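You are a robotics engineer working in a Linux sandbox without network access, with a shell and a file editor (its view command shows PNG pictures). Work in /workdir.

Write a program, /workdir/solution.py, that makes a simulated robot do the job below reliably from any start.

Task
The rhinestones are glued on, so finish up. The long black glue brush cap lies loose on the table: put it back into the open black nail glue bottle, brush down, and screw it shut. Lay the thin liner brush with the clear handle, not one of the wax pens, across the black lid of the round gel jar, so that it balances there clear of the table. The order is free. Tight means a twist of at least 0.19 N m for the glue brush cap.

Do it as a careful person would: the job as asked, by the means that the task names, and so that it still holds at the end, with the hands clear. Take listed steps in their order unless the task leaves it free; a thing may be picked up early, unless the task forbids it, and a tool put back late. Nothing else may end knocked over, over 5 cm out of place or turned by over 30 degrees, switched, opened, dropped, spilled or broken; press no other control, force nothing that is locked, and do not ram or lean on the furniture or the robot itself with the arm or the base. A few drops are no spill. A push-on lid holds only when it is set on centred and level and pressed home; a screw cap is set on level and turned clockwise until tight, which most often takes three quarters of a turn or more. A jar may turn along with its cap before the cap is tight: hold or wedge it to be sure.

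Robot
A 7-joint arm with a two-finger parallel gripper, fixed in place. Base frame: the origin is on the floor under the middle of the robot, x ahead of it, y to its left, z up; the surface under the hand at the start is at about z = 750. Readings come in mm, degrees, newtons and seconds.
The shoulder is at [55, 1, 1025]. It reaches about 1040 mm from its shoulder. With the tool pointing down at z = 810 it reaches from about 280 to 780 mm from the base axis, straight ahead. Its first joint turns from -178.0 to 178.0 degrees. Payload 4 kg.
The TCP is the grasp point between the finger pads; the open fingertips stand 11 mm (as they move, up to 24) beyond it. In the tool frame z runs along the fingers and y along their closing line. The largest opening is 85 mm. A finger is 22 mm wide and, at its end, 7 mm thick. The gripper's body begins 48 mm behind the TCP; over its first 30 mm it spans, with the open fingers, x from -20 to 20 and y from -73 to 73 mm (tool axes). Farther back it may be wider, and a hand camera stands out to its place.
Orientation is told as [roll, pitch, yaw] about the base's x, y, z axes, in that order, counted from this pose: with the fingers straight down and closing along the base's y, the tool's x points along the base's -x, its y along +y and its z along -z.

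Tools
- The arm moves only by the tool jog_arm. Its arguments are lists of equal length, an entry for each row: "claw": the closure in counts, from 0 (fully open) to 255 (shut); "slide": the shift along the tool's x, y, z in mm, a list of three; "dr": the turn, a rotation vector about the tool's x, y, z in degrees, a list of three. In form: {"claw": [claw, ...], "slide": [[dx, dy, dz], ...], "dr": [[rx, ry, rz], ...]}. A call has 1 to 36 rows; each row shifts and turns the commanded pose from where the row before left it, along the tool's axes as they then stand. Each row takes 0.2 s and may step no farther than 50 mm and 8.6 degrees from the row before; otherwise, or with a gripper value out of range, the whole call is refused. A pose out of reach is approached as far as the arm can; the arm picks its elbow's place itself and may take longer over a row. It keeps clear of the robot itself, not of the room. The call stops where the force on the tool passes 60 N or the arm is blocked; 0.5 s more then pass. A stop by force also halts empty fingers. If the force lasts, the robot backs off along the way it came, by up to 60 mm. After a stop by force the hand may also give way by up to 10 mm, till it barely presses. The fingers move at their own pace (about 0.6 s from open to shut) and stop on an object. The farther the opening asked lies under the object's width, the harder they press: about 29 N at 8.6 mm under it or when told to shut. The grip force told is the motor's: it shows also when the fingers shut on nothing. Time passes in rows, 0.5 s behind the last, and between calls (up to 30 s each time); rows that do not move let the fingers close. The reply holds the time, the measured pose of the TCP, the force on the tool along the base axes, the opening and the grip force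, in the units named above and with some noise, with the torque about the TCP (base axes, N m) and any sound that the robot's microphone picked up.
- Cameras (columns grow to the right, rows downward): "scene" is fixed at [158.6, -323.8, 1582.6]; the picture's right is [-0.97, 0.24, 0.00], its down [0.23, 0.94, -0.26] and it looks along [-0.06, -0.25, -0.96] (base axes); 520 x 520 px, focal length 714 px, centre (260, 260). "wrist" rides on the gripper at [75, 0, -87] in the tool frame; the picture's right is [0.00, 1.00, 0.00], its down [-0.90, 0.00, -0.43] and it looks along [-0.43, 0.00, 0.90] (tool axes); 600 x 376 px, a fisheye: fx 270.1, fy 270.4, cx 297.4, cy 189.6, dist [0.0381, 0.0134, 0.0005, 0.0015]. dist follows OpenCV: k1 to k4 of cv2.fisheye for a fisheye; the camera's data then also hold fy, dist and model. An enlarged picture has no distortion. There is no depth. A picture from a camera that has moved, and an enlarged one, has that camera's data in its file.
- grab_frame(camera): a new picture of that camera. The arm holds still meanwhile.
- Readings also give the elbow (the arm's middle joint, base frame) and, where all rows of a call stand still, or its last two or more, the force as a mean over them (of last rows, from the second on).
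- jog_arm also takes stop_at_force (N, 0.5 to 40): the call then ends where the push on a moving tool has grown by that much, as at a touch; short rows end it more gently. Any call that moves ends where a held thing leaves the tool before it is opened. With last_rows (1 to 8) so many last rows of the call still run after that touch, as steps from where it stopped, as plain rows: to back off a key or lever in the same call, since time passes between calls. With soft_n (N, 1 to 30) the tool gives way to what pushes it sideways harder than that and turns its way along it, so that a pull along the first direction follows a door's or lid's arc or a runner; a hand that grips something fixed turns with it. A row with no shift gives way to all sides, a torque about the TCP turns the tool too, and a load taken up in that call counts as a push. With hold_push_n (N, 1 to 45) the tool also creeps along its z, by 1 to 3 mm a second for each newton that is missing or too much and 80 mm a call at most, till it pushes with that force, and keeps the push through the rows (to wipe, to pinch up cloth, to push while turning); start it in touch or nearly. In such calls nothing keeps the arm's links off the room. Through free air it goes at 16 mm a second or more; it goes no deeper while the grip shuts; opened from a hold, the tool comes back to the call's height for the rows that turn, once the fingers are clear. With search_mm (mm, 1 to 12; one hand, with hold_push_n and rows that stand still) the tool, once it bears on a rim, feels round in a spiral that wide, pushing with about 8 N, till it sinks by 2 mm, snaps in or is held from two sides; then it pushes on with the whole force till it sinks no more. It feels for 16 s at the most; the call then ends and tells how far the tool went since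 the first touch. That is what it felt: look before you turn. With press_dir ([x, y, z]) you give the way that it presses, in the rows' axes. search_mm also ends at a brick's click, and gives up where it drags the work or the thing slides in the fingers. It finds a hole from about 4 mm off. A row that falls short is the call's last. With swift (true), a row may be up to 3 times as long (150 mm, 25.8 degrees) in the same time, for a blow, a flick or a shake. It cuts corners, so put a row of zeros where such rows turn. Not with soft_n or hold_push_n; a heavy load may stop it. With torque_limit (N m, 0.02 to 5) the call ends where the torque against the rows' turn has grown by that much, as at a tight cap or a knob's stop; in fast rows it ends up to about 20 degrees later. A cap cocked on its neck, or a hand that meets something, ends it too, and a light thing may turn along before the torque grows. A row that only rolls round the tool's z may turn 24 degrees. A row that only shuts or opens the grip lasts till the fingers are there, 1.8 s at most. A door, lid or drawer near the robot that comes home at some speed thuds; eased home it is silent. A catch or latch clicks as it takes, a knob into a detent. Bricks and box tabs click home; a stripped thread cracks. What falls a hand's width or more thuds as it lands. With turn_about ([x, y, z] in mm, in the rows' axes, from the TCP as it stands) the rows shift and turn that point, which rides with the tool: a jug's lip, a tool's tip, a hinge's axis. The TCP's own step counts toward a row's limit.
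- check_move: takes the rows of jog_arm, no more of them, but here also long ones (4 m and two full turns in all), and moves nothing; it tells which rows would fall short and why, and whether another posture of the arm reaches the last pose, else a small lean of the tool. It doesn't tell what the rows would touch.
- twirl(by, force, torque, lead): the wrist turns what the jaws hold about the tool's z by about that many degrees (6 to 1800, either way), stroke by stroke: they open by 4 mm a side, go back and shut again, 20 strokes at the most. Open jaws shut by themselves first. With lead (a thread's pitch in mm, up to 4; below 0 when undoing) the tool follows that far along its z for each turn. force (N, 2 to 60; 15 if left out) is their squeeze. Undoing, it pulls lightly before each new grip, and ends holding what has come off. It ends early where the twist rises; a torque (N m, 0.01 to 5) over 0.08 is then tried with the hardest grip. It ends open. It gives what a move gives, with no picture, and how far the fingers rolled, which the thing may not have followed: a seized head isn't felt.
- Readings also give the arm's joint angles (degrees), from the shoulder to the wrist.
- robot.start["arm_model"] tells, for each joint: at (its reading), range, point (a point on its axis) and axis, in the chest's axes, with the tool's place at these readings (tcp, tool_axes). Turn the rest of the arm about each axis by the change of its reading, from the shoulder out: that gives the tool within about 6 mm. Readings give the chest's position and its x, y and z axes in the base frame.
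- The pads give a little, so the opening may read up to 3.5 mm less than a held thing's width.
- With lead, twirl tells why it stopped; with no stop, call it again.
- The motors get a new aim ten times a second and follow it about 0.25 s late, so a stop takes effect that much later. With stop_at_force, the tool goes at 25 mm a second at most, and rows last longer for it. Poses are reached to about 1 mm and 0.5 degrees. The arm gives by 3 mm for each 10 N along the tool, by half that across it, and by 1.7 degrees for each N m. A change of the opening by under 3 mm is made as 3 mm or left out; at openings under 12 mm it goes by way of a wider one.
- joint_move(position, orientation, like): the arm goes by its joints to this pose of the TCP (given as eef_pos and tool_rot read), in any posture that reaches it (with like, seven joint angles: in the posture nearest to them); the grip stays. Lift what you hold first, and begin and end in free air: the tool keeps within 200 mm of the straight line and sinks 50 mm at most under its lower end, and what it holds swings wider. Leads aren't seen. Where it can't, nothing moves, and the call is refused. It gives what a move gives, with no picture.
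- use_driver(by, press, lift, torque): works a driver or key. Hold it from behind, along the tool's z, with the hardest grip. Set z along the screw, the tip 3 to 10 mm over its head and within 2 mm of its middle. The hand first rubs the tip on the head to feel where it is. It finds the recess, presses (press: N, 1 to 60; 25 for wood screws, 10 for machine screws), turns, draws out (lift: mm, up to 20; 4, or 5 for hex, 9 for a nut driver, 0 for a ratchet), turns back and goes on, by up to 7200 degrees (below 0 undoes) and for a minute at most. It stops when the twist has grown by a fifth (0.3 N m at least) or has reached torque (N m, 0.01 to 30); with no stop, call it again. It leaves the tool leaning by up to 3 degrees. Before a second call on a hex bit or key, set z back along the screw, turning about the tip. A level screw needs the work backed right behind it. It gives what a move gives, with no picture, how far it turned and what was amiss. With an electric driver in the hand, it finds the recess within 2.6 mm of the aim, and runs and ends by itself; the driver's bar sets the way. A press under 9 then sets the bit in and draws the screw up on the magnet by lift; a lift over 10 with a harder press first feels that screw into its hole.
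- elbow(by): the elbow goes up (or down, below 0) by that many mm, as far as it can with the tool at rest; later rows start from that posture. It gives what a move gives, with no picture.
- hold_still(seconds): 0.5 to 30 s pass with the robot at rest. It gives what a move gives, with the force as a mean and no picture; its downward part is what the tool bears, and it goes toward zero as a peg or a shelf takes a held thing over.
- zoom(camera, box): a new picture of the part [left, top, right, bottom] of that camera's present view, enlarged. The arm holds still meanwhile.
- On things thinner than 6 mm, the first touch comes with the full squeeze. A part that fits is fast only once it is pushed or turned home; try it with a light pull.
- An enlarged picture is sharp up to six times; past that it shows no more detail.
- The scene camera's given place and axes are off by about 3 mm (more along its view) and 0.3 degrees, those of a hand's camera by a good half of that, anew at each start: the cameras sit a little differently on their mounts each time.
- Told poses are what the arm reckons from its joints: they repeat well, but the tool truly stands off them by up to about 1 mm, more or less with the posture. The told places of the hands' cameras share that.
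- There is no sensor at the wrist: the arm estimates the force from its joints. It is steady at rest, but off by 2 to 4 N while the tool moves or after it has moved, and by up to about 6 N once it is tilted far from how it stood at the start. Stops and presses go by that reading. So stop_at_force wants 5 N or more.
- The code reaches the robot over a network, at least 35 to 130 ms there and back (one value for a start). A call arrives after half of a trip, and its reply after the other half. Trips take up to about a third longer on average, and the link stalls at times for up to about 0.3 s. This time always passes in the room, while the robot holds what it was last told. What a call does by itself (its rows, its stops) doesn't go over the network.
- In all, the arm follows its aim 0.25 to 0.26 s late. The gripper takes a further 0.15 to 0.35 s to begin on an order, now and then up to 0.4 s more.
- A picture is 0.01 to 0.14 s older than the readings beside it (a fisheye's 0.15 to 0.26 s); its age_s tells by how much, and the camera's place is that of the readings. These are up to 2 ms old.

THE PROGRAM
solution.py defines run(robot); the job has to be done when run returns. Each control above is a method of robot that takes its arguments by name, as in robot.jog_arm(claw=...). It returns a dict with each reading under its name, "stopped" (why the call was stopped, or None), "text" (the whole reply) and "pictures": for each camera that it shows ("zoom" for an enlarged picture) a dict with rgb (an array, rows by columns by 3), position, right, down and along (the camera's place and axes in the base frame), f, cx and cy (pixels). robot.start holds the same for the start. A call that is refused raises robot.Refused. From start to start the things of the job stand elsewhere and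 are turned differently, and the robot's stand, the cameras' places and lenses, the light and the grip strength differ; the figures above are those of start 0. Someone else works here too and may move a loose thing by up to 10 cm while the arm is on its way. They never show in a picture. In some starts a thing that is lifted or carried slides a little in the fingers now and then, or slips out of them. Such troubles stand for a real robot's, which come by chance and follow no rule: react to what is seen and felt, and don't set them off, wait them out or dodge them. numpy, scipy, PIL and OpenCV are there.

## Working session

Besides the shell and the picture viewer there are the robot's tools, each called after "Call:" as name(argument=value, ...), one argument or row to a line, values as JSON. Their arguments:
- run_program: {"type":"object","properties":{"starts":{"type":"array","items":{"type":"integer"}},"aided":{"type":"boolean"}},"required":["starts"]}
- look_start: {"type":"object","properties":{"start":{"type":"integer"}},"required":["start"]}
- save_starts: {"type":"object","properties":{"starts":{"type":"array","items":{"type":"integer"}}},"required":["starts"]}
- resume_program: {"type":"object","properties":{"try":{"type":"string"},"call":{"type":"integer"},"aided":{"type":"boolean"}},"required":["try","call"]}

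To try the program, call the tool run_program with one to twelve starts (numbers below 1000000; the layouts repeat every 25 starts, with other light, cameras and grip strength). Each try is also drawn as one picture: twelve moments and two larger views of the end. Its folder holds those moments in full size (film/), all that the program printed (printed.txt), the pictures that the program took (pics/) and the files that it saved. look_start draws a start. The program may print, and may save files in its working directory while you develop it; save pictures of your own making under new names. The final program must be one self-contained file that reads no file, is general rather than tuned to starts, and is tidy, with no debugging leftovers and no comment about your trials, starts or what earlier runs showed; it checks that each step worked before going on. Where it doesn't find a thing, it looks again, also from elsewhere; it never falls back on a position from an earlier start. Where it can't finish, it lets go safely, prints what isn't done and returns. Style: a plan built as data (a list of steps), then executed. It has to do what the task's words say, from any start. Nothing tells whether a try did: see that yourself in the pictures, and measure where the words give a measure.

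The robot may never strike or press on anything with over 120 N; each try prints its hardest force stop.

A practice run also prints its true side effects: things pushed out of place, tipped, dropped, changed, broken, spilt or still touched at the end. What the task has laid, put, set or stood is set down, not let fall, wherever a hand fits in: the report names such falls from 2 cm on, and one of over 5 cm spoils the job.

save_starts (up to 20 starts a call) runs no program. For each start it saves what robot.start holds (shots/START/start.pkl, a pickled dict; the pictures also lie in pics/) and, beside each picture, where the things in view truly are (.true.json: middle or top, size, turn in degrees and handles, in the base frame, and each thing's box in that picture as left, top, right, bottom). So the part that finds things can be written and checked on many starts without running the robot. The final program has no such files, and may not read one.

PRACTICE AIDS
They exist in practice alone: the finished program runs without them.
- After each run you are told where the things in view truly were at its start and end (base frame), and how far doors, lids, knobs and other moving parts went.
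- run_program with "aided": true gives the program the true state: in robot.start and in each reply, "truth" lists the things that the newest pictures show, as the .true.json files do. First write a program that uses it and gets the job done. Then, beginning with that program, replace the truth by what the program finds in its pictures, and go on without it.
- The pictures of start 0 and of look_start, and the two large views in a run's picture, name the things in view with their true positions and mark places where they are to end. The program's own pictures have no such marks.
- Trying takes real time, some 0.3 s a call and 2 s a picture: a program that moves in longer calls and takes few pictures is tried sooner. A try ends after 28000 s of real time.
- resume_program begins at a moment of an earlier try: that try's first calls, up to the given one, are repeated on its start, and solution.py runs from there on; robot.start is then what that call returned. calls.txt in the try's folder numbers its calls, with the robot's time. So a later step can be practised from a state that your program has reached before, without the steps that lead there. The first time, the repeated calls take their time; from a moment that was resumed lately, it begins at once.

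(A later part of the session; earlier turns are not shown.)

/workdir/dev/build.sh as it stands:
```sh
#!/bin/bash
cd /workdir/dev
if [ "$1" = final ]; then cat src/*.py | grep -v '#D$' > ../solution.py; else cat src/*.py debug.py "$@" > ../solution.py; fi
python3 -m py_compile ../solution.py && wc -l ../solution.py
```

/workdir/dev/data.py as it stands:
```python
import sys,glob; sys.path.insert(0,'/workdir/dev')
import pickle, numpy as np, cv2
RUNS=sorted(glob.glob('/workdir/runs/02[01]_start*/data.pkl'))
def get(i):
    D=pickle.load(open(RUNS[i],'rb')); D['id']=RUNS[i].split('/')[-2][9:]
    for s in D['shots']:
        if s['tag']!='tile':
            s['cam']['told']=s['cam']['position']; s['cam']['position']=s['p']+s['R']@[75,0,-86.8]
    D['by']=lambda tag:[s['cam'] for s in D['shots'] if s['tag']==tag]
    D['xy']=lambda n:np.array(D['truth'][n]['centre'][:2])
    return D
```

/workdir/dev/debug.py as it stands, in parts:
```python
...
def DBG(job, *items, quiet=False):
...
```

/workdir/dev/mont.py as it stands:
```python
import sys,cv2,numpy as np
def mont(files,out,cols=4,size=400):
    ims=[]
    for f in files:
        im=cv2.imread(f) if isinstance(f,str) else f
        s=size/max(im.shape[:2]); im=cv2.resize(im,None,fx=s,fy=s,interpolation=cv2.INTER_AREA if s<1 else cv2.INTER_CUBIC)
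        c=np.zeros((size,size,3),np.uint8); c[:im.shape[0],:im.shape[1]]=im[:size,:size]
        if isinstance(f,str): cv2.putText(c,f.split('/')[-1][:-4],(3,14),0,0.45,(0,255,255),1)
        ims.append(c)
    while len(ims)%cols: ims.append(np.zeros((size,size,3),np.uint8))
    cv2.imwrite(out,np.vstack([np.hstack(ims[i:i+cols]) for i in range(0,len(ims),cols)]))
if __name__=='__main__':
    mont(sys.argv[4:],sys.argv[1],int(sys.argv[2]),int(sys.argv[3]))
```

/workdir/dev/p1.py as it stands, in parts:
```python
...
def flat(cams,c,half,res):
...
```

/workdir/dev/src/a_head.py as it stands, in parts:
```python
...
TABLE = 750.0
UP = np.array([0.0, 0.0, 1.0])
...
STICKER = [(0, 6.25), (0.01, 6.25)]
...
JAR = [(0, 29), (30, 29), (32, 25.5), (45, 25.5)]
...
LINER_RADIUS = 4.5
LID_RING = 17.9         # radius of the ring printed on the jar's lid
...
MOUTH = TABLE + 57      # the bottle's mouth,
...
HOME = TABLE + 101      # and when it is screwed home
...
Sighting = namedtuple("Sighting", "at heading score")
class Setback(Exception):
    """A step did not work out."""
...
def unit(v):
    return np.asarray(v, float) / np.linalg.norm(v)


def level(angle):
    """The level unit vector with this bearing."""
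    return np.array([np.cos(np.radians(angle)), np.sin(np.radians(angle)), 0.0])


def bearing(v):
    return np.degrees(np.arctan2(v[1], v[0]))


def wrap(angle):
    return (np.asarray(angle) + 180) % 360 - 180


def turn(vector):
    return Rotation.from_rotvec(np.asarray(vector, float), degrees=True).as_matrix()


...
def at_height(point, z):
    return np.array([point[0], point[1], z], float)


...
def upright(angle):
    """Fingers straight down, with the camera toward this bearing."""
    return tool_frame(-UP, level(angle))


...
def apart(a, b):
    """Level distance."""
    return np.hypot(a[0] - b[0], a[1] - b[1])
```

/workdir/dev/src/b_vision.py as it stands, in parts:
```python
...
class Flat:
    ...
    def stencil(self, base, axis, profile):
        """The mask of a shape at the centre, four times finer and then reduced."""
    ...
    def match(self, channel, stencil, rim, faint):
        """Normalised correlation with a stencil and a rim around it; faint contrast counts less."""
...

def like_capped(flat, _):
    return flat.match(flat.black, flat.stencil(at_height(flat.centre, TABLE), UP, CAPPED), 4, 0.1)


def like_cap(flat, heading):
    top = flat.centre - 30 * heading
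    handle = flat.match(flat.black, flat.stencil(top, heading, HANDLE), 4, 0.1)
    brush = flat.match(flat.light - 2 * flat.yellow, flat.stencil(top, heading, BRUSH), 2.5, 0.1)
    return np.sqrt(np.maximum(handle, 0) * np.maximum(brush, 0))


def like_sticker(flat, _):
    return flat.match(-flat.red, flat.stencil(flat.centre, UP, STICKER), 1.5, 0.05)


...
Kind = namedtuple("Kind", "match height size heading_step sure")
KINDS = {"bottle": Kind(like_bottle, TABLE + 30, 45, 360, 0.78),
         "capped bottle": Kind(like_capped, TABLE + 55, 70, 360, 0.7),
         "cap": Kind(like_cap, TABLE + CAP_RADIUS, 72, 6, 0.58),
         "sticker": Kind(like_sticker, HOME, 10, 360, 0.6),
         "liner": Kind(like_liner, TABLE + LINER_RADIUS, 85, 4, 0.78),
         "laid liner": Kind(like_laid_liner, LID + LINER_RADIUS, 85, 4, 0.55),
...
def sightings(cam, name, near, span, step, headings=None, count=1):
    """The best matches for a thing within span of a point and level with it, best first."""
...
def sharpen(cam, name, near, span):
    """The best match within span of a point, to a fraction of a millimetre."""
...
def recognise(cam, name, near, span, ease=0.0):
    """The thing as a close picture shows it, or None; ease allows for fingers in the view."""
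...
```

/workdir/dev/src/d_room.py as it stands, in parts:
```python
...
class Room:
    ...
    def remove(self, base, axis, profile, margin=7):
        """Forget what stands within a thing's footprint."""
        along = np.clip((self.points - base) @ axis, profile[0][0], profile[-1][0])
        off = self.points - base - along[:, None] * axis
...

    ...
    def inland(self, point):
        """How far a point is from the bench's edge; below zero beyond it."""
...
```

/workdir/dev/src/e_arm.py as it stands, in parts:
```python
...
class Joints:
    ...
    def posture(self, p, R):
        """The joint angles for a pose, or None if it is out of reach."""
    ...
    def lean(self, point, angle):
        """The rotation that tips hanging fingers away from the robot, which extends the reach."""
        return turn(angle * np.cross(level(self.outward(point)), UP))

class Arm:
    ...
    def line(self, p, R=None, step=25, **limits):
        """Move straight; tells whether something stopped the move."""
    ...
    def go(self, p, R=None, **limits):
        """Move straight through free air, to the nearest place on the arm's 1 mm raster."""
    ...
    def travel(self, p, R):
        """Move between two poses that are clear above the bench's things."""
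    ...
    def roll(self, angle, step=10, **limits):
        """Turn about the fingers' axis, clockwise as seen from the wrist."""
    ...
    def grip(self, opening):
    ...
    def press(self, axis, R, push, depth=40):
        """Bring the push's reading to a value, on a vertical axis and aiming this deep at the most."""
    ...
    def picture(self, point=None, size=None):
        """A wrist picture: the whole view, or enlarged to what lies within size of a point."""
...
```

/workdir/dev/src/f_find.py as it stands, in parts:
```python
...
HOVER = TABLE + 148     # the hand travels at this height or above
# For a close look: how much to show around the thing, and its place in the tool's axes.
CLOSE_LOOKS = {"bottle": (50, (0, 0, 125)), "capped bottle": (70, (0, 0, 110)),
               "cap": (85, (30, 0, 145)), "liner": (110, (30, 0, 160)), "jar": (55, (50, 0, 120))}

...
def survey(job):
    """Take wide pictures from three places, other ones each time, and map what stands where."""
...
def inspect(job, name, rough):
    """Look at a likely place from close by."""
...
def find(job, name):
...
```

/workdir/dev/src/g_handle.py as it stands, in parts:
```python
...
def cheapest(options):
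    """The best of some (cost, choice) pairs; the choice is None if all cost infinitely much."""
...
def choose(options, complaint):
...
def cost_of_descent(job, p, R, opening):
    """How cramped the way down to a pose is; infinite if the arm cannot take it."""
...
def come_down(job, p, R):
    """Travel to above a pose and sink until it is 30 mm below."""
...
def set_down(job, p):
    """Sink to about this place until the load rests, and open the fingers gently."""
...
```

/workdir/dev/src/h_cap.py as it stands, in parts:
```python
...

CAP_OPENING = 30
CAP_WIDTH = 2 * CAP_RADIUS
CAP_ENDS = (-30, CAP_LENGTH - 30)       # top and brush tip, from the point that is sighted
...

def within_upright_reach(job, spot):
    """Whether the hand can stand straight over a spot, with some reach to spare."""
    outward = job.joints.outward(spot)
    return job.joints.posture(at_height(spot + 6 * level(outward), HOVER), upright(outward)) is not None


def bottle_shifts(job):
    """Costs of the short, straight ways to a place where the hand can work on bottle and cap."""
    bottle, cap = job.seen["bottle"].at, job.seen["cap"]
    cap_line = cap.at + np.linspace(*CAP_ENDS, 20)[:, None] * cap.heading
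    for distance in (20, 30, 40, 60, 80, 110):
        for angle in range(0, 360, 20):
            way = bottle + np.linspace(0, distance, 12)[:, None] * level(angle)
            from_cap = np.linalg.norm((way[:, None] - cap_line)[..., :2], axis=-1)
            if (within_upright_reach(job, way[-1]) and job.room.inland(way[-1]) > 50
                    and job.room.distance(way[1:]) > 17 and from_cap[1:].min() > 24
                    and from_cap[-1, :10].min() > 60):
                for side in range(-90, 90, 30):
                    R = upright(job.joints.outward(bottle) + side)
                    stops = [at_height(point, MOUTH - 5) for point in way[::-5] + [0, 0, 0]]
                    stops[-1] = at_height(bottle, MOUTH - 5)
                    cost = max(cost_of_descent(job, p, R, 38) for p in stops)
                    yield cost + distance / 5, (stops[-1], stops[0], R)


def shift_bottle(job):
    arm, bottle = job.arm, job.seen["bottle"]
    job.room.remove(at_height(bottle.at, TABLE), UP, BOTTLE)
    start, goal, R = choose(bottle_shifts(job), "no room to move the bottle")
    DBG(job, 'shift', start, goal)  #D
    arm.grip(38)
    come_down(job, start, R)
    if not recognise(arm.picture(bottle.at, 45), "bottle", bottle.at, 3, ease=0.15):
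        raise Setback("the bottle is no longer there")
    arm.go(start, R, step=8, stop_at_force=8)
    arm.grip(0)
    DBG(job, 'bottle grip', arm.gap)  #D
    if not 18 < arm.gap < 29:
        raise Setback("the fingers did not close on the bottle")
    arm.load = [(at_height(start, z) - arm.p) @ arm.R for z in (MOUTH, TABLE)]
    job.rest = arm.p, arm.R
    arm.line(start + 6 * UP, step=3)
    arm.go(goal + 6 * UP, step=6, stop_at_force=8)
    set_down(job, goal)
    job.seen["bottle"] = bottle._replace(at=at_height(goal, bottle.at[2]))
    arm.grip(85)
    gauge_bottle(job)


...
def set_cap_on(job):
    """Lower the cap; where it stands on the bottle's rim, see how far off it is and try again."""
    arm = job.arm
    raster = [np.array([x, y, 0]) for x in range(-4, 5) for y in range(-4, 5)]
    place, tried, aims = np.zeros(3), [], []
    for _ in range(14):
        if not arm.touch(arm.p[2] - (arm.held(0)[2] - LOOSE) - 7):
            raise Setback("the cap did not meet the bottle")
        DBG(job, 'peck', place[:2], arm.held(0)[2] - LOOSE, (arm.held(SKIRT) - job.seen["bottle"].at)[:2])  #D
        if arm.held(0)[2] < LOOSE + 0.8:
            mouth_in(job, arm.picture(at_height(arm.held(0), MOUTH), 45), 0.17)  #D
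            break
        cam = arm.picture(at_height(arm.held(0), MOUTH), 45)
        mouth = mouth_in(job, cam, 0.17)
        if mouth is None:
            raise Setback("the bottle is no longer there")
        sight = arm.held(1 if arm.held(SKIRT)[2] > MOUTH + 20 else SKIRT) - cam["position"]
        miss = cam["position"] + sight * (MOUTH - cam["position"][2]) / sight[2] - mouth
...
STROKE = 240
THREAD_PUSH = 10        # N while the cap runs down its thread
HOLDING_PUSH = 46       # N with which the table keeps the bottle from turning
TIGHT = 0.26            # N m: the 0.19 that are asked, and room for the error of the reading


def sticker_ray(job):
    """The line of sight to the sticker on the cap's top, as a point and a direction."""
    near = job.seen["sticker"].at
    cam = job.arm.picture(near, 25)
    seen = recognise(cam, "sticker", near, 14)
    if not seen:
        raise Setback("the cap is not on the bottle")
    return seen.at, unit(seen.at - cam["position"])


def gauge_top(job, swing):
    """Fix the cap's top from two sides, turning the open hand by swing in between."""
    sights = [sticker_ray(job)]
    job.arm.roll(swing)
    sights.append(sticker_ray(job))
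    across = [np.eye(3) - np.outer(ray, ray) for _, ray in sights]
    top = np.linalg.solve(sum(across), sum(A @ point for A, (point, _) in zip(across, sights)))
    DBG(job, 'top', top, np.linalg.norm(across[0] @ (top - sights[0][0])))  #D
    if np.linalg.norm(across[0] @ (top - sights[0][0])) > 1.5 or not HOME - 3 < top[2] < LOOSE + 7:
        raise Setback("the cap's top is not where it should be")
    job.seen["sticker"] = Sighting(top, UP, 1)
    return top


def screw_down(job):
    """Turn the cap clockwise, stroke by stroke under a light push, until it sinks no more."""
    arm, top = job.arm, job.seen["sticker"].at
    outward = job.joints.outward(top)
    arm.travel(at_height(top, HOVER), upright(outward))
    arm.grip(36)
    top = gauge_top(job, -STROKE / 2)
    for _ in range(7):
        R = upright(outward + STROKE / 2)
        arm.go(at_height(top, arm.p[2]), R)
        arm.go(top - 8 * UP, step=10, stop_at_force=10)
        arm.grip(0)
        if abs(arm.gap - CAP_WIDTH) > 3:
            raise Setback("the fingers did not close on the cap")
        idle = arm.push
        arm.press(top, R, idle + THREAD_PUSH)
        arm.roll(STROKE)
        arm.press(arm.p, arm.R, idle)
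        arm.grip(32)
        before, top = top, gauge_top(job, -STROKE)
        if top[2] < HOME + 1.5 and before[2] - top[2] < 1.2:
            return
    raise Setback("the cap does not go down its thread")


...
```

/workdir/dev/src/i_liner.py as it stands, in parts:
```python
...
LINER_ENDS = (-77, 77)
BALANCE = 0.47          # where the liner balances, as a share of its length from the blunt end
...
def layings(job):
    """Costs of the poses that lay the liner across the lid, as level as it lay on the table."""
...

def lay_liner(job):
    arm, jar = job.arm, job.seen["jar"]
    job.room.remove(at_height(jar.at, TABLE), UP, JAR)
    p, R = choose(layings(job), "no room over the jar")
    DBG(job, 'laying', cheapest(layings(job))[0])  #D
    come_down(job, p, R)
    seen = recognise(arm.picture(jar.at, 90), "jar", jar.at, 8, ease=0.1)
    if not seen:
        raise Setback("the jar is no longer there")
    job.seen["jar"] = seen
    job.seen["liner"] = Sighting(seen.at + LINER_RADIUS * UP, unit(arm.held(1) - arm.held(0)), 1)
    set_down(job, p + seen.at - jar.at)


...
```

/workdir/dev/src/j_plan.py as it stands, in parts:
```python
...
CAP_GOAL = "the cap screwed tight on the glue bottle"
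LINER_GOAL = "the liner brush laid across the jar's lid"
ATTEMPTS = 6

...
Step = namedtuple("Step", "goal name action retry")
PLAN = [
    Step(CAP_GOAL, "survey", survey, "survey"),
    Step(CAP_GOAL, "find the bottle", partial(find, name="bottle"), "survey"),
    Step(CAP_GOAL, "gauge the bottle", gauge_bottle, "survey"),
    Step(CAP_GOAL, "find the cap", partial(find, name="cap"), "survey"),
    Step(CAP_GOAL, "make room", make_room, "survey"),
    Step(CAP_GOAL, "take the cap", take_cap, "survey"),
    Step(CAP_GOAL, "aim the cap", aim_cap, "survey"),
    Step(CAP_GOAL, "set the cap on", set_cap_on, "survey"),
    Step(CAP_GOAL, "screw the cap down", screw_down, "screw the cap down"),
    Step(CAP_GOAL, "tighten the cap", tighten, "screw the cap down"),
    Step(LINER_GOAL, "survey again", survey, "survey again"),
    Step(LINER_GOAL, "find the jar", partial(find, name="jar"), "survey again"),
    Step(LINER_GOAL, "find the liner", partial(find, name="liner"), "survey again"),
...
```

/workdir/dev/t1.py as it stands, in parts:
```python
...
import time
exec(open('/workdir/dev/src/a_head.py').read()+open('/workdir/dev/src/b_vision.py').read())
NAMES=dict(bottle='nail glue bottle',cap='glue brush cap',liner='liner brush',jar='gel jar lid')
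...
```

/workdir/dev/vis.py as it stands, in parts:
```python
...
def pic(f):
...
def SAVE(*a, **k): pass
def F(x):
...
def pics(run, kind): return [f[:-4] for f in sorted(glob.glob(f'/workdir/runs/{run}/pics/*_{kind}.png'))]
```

View /tmp/m.png

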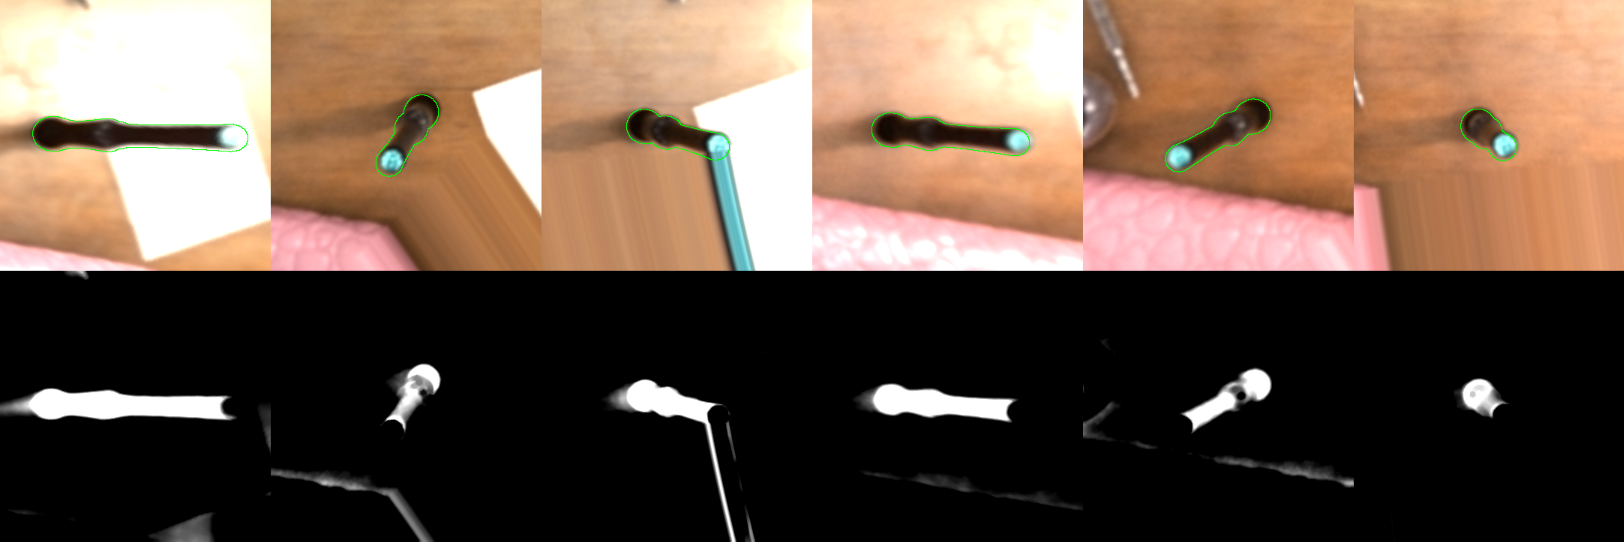

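```bash
cd /workdir/dev && cat > t21.py <<'EOF'
from vis import *
for faint in (0.05,0.2):
  def like(flat,_): return flat.match(-flat.red, flat.stencil(flat.centre, UP, STICKER), 1.5 if faint<.1 else 3, faint)
  KINDS['sticker']=KINDS['sticker']._replace(match=like)
  for run,at in (('027_start8',[350,-641,805]),('027_start3',[197.8,-601.8,805]),('027_start0',[236,-562,0])):
    for f in pics(run,'wrist')[-3:]:
      c=pic(f); print(at[:2],F(sightings(c,'sticker',np.array([200,-560,HOME]),330,1.5,count=3)))
    z=pics(run,'zoom'); 
    for f in z:
      c=pic(f)
      if c['f']>1900 and c['along'][2]<-.8: print('    ',round(float(sharpen(c,'sticker',at_height(at,HOME),14).score),2),end='')
    print()
EOF
python3 t21.py
```

```text
[350, -641] [<[345.50 -641.00 851.00] 0.0 s0.70> <[191.00 -714.50 851.00] 0.0 s0.59> <[237.50 -723.50 851.00] 0.0 s0.57>]
[350, -641] [<[353.00 -639.50 851.00] 0.0 s0.86> <[-122.50 -504.50 851.00] 0.0 s0.75> <[-8.50 -474.50 851.00] 0.0 s0.55>]
[350, -641] [<[350.00 -639.50 851.00] 0.0 s0.63> <[108.50 -551.00 851.00] 0.0 s0.59> <[489.50 -506.00 851.00] 0.0 s0.49>]

[197.8, -601.8] [<[198.50 -600.50 851.00] 0.0 s0.82> <[146.00 -663.50 851.00] 0.0 s0.59> <[356.00 -306.50 851.00] 0.0 s0.56>]
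[197.8, -601.8] [<[200.00 -600.50 851.00] 0.0 s0.87> <[233.00 -582.50 851.00] 0.0 s0.58> <[116.00 -477.50 851.00] 0.0 s0.55>]
[197.8, -601.8] [<[198.50 -600.50 851.00] 0.0 s0.95> <[57.50 -503.00 851.00] 0.0 s0.57> <[443.00 -456.50 851.00] 0.0 s0.54>]

[236, -562] [<[234.50 -566.00 851.00] 0.0 s0.79> <[191.00 -722.00 851.00] 0.0 s0.59> <[216.50 -477.50 851.00] 0.0 s0.57>]
[236, -562] [<[237.50 -564.50 851.00] 0.0 s0.87> <[-122.50 -509.00 851.00] 0.0 s0.69> <[278.00 -560.00 851.00] 0.0 s0.55>]
[236, -562] [<[237.50 -566.00 851.00] 0.0 s0.88> <[108.50 -557.00 851.00] 0.0 s0.59> <[494.00 -512.00 851.00] 0.0 s0.51>]

[350, -641] [<[345.50 -641.00 851.00] 0.0 s0.39> <[269.00 -816.50 851.00] 0.0 s0.30> <[296.00 -806.00 851.00] 0.0 s0.28>]
[350, -641] [<[353.00 -639.50 851.00] 0.0 s0.80> <[-121.00 -504.50 851.00] 0.0 s0.61> <[369.50 -615.50 851.00] 0.0 s0.28>]
[350, -641] [<[350.00 -639.50 851.00] 0.0 s0.53> <[89.00 -528.50 851.00] 0.0 s0.28> <[93.50 -557.00 851.00] 0.0 s0.28>]

[197.8, -601.8] [<[198.50 -600.50 851.00] 0.0 s0.69> <[356.00 -306.50 851.00] 0.0 s0.30> <[464.00 -536.00 851.00] 0.0 s0.28>]
[197.8, -601.8] [<[200.00 -600.50 851.00] 0.0 s0.77> <[194.00 -602.00 851.00] 0.0 s0.30> <[233.00 -582.50 851.00] 0.0 s0.30>]
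[197.8, -601.8] [<[198.50 -600.50 851.00] 0.0 s0.83> <[515.00 -531.50 851.00] 0.0 s0.34> <[509.00 -531.50 851.00] 0.0 s0.29>]

[236, -562] [<[234.50 -566.00 851.00] 0.0 s0.66> <[497.00 -597.50 851.00] 0.0 s0.29> <[240.50 -566.00 851.00] 0.0 s0.29>]
[236, -562] [<[237.50 -564.50 851.00] 0.0 s0.77> <[-122.50 -509.00 851.00] 0.0 s0.55> <[-71.50 -563.00 851.00] 0.0 s0.28>]
[236, -562] [<[236.00 -566.00 851.00] 0.0 s0.79> <[90.50 -531.50 851.00] 0.0 s0.29> <[242.00 -566.00 851.00] 0.0 s0.29>]
```

```bash
cd /workdir/dev && cat > ed.py <<'EOF'
def sub(f, a, b):
    f = '/workdir/dev/src/' + f
    s = open(f).read(); assert s.count(a) == 1, (f, a, s.count(a)); open(f, 'w').write(s.replace(a, b))
def cut(f, start, end, new):
    """replace from start up to (not including) end"""
    f = '/workdir/dev/src/' + f
    s = open(f).read(); assert s.count(start) == 1, (start, s.count(start)); i = s.index(start)
    j = s.index(end, i + 1) if end else len(s)
    open(f, 'w').write(s[:i] + new + s[j:])
EOF
python3 - <<'EOF'
from ed import *
cut('b_vision.py', 'def like_capped', 'def like_cap(', '')
sub('b_vision.py', '''         "capped bottle": Kind(like_capped, TABLE + 55, 70, 360, 0.7),\n''', '')
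sub('b_vision.py', 'flat.stencil(flat.centre, UP, STICKER), 1.5, 0.05)', 'flat.stencil(flat.centre, UP, STICKER), 2, 0.1)')
sub('f_find.py', '''CLOSE_LOOKS = {"bottle": (50, (0, 0, 125)), "capped bottle": (70, (0, 0, 110)),
               "cap": (85, (30, 0, 145)), "liner": (110, (30, 0, 160)), "jar": (55, (50, 0, 120))}''',
'''CLOSE_LOOKS = {"bottle": (50, (0, 0, 125)), "cap": (85, (30, 0, 145)), "sticker": (35, (0, 0, 55)),
               "jar": (55, (50, 0, 120)), "liner": (110, (30, 0, 160)), "laid liner": (110, (30, 0, 140))}''')

cut('h_cap.py', 'def within_upright_reach', 'def shift_bottle', '''def within_upright_reach(job, spot):
    """Whether the hand can stand straight over a spot, with some reach to spare."""
    outward = job.joints.outward(spot)
    return job.joints.posture(at_height(spot + 22 * level(outward), HOVER), upright(outward)) is not None


def bottle_shifts(job):
    """Costs of the short, straight ways to a place where the hand can work on bottle and cap."""
    start, cap = at_height(job.seen["bottle"].at, MOUTH - 5), job.seen["cap"]
    cap_line = cap.at + np.linspace(*CAP_ENDS, 20)[:, None] * cap.heading
    outward = job.joints.outward(start)
    holds = [(0, upright(outward + side)) for side in range(-90, 90, 30)]
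    holds += [(lean / 3, job.joints.lean(start, lean) @ upright(outward)) for lean in (10, 20, 30)]
    holds = [(cost + cost_of_descent(job, start, R, BOTTLE_OPENING), R) for cost, R in holds]
    for distance in (20, 32, 44, 60, 80, 110, 140):
        for angle in range(0, 360, 15):
            way = np.linspace(start, start + distance * level(angle), 12)[1:]
            from_cap = np.linalg.norm((way[:, None] - cap_line)[..., :2], axis=-1)
            if (within_upright_reach(job, way[-1]) and job.room.inland(way[-1]) > 50
                    and job.room.distance(way) > 17 and from_cap.min() > 24 and from_cap[-1, :10].min() > 60):
                for cost, R in sorted(holds, key=lambda hold: hold[0])[:3]:
                    cost += max(cost_of_descent(job, p, R, BOTTLE_OPENING) for p in way[::-5])
                    yield cost + distance / 4, (start, way[-1], R)


''')
sub('h_cap.py', 'CAP_OPENING = 30\n', 'BOTTLE_OPENING = 38\nCAP_OPENING = 30\n')
sub('h_cap.py', '    arm.grip(38)\n', '    arm.grip(BOTTLE_OPENING)\n')
sub('h_cap.py', '''    arm.load = [(at_height(start, z) - arm.p) @ arm.R for z in (MOUTH, TABLE)]''', '''    arm.load = [(at_height(start, z) - arm.p) @ arm.R for z in (MOUTH, TABLE)]''')
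sub('h_cap.py', 'LOOSE + 0.8:', 'LOOSE + 0.2:')
cut('h_cap.py', 'def screw_down', None, '''def find_top(job):
    """Stand the open hand over the cap on the bottle: where it was left, or else wherever it is."""
    arm = job.arm
    if "sticker" not in job.seen:
        survey(job)
        find(job, "sticker")
    top = job.seen.pop("sticker").at
    arm.travel(at_height(top, HOVER), upright(job.joints.outward(top)))
    arm.grip(36)
    gauge_top(job, top, -STROKE / 2)


def screw_down(job):
    """Turn the cap clockwise, stroke by stroke under a light push, until it sinks no more."""
    arm, top = job.arm, job.seen["sticker"].at
    for _ in range(7):
        R = upright(job.joints.outward(top) + STROKE / 2)
        arm.go(at_height(top, arm.p[2]), R)
        arm.go(top - 8 * UP, step=10, stop_at_force=10)
        arm.grip(0)
        if abs(arm.gap - CAP_WIDTH) > 3:
            raise Setback("the fingers did not close on the cap")
        idle = arm.push
        arm.press(top, R, idle + THREAD_PUSH)
        arm.roll(STROKE)
        arm.press(arm.p, arm.R, idle)
        arm.grip(32)
        before, top = top, gauge_top(job, top, -STROKE)
        if top[2] < HOME + 1.5 and before[2] - top[2] < 1.2:
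            return
    raise Setback("the cap does not go down its thread")


def tighten(job):
    """Press on the cap with the shut fingertips, so that the table holds the bottle, and turn."""
    arm, top = job.arm, job.seen["sticker"].at
    R = upright(job.joints.outward(top) + 60)
    arm.go(arm.p + (top[2] + 36 - arm.p[2]) * UP)
    arm.grip(0)
    arm.go(top + 28 * UP, R)
    idle = arm.push
    arm.press(top, R, idle + HOLDING_PUSH)
    DBG(job, 'pressed', idle, arm.push, arm.p - top, apart(top, job.joints.shoulder))  #D
    for _ in range(2):
        arm.roll(25, 2.5)
        arm.line(at_height(top, arm.p[2]), upright(bearing(arm.R[:, 0])))
    held = arm.push - idle > LEAST_PUSH
    yaw, push = bearing(arm.R[:, 0]), arm.push  #D
    tight = arm.roll(30, 2.5, torque_limit=TIGHT)
    DBG(job, 'tight', tight, wrap(yaw - bearing(arm.R[:, 0])), push, arm.p - top)  #D
    arm.press(arm.p, arm.R, idle)
    arm.go(at_height(top, HOVER), step=10)
    arm.grip(36)
    if gauge_top(job, top, 120)[2] > HOME + 1.5 or not (held and tight):
        raise Setback("the cap is not tight")


''')
sub('h_cap.py', '''HOLDING_PUSH = 46       # N with which the table keeps the bottle from turning
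''', '''HOLDING_PUSH = 46       # N with which the table keeps the bottle from turning,
LEAST_PUSH = 34         # and the least that will do
''')
sub('h_cap.py', '''def sticker_ray(job):
    """The line of sight to the sticker on the cap's top, as a point and a direction."""
    near = job.seen["sticker"].at
''', '''def sticker_ray(job, near):
    """The line of sight to the sticker on the cap's top, as a point and a direction."""
''')
sub('h_cap.py', '''def gauge_top(job, swing):
    """Fix the cap's top from two sides, turning the open hand by swing in between."""
    sights = [sticker_ray(job)]
    job.arm.roll(swing)
    sights.append(sticker_ray(job))
''', '''def gauge_top(job, near, swing):
    """Fix the cap's top from two sides, turning the open hand by swing in between."""
    sights = [sticker_ray(job, near)]
    job.arm.roll(swing)
    sights.append(sticker_ray(job, near))
''')
cut('i_liner.py', 'def lay_liner', None, '''def balance_point(liner):
    return liner.at + (LINER_ENDS[0] + BALANCE * (LINER_ENDS[1] - LINER_ENDS[0])) * liner.heading


def lay_liner(job):
    """Hold the liner over the jar, see where both are, and set it down on the lid's middle."""
    arm, jar = job.arm, job.seen["jar"]
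    job.room.remove(at_height(jar.at, TABLE), UP, JAR)
    p, R = choose(layings(job), "no room over the jar")
    DBG(job, 'laying', cheapest(layings(job))[0])  #D
    come_down(job, p, R)
    cam = arm.picture(jar.at, 120)
    jar = job.seen["jar"] = recognise(cam, "jar", jar.at, 8, ease=0.1)
    if not jar:
        raise Setback("the jar is no longer there")
    liner = Sighting(arm.held(0.5), unit(arm.held(1) - arm.held(0)), 1)
    seen = recognise(cam, "laid liner", liner.at, 20, ease=0.05)
    DBG(job, 'in hand', seen and (seen.at - liner.at) @ arm.R, arm.gap)  #D
    SAVE(cam, [])  #D
    if seen and seen.heading @ liner.heading > 0.99:
        liner = liner._replace(at=liner.at + (seen.at - liner.at) @ liner.heading * liner.heading)
    job.seen["laid liner"] = liner._replace(at=jar.at + LINER_RADIUS * UP)
    set_down(job, at_height(arm.p + jar.at - balance_point(liner), p[2]))


def check_liner(job):
    """See that the liner has stayed with its balance point well within the lid."""
    job.arm.grip(85)
    liner = inspect(job, "laid liner", job.seen["laid liner"])
    DBG(job, 'check', liner and balance_point(liner) - job.seen["jar"].at)  #D
    if not liner or apart(balance_point(liner), job.seen["jar"].at) > LID_RING:
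        raise Setback("the liner did not stay on the lid")


''')
cut('j_plan.py', 'PLAN = [', '    Step(LINER_GOAL, "survey again"', '''PLAN = [
    Step(CAP_GOAL, "survey", survey, "survey"),
    Step(CAP_GOAL, "find the bottle", partial(find, name="bottle"), "find the cap's top"),
    Step(CAP_GOAL, "gauge the bottle", gauge_bottle, "survey"),
    Step(CAP_GOAL, "find the cap", partial(find, name="cap"), "find the cap's top"),
    Step(CAP_GOAL, "make room", make_room, "survey"),
    Step(CAP_GOAL, "take the cap", take_cap, "survey"),
    Step(CAP_GOAL, "aim the cap", aim_cap, "survey"),
    Step(CAP_GOAL, "set the cap on", set_cap_on, "survey"),
    Step(CAP_GOAL, "find the cap's top", find_top, "survey"),
    Step(CAP_GOAL, "screw the cap down", screw_down, "find the cap's top"),
    Step(CAP_GOAL, "tighten the cap", tighten, "find the cap's top"),
''')
sub('j_plan.py', 'ATTEMPTS = 6', 'ATTEMPTS = 8')
EOF
./build.sh
```

```text
1362 ../solution.py
```

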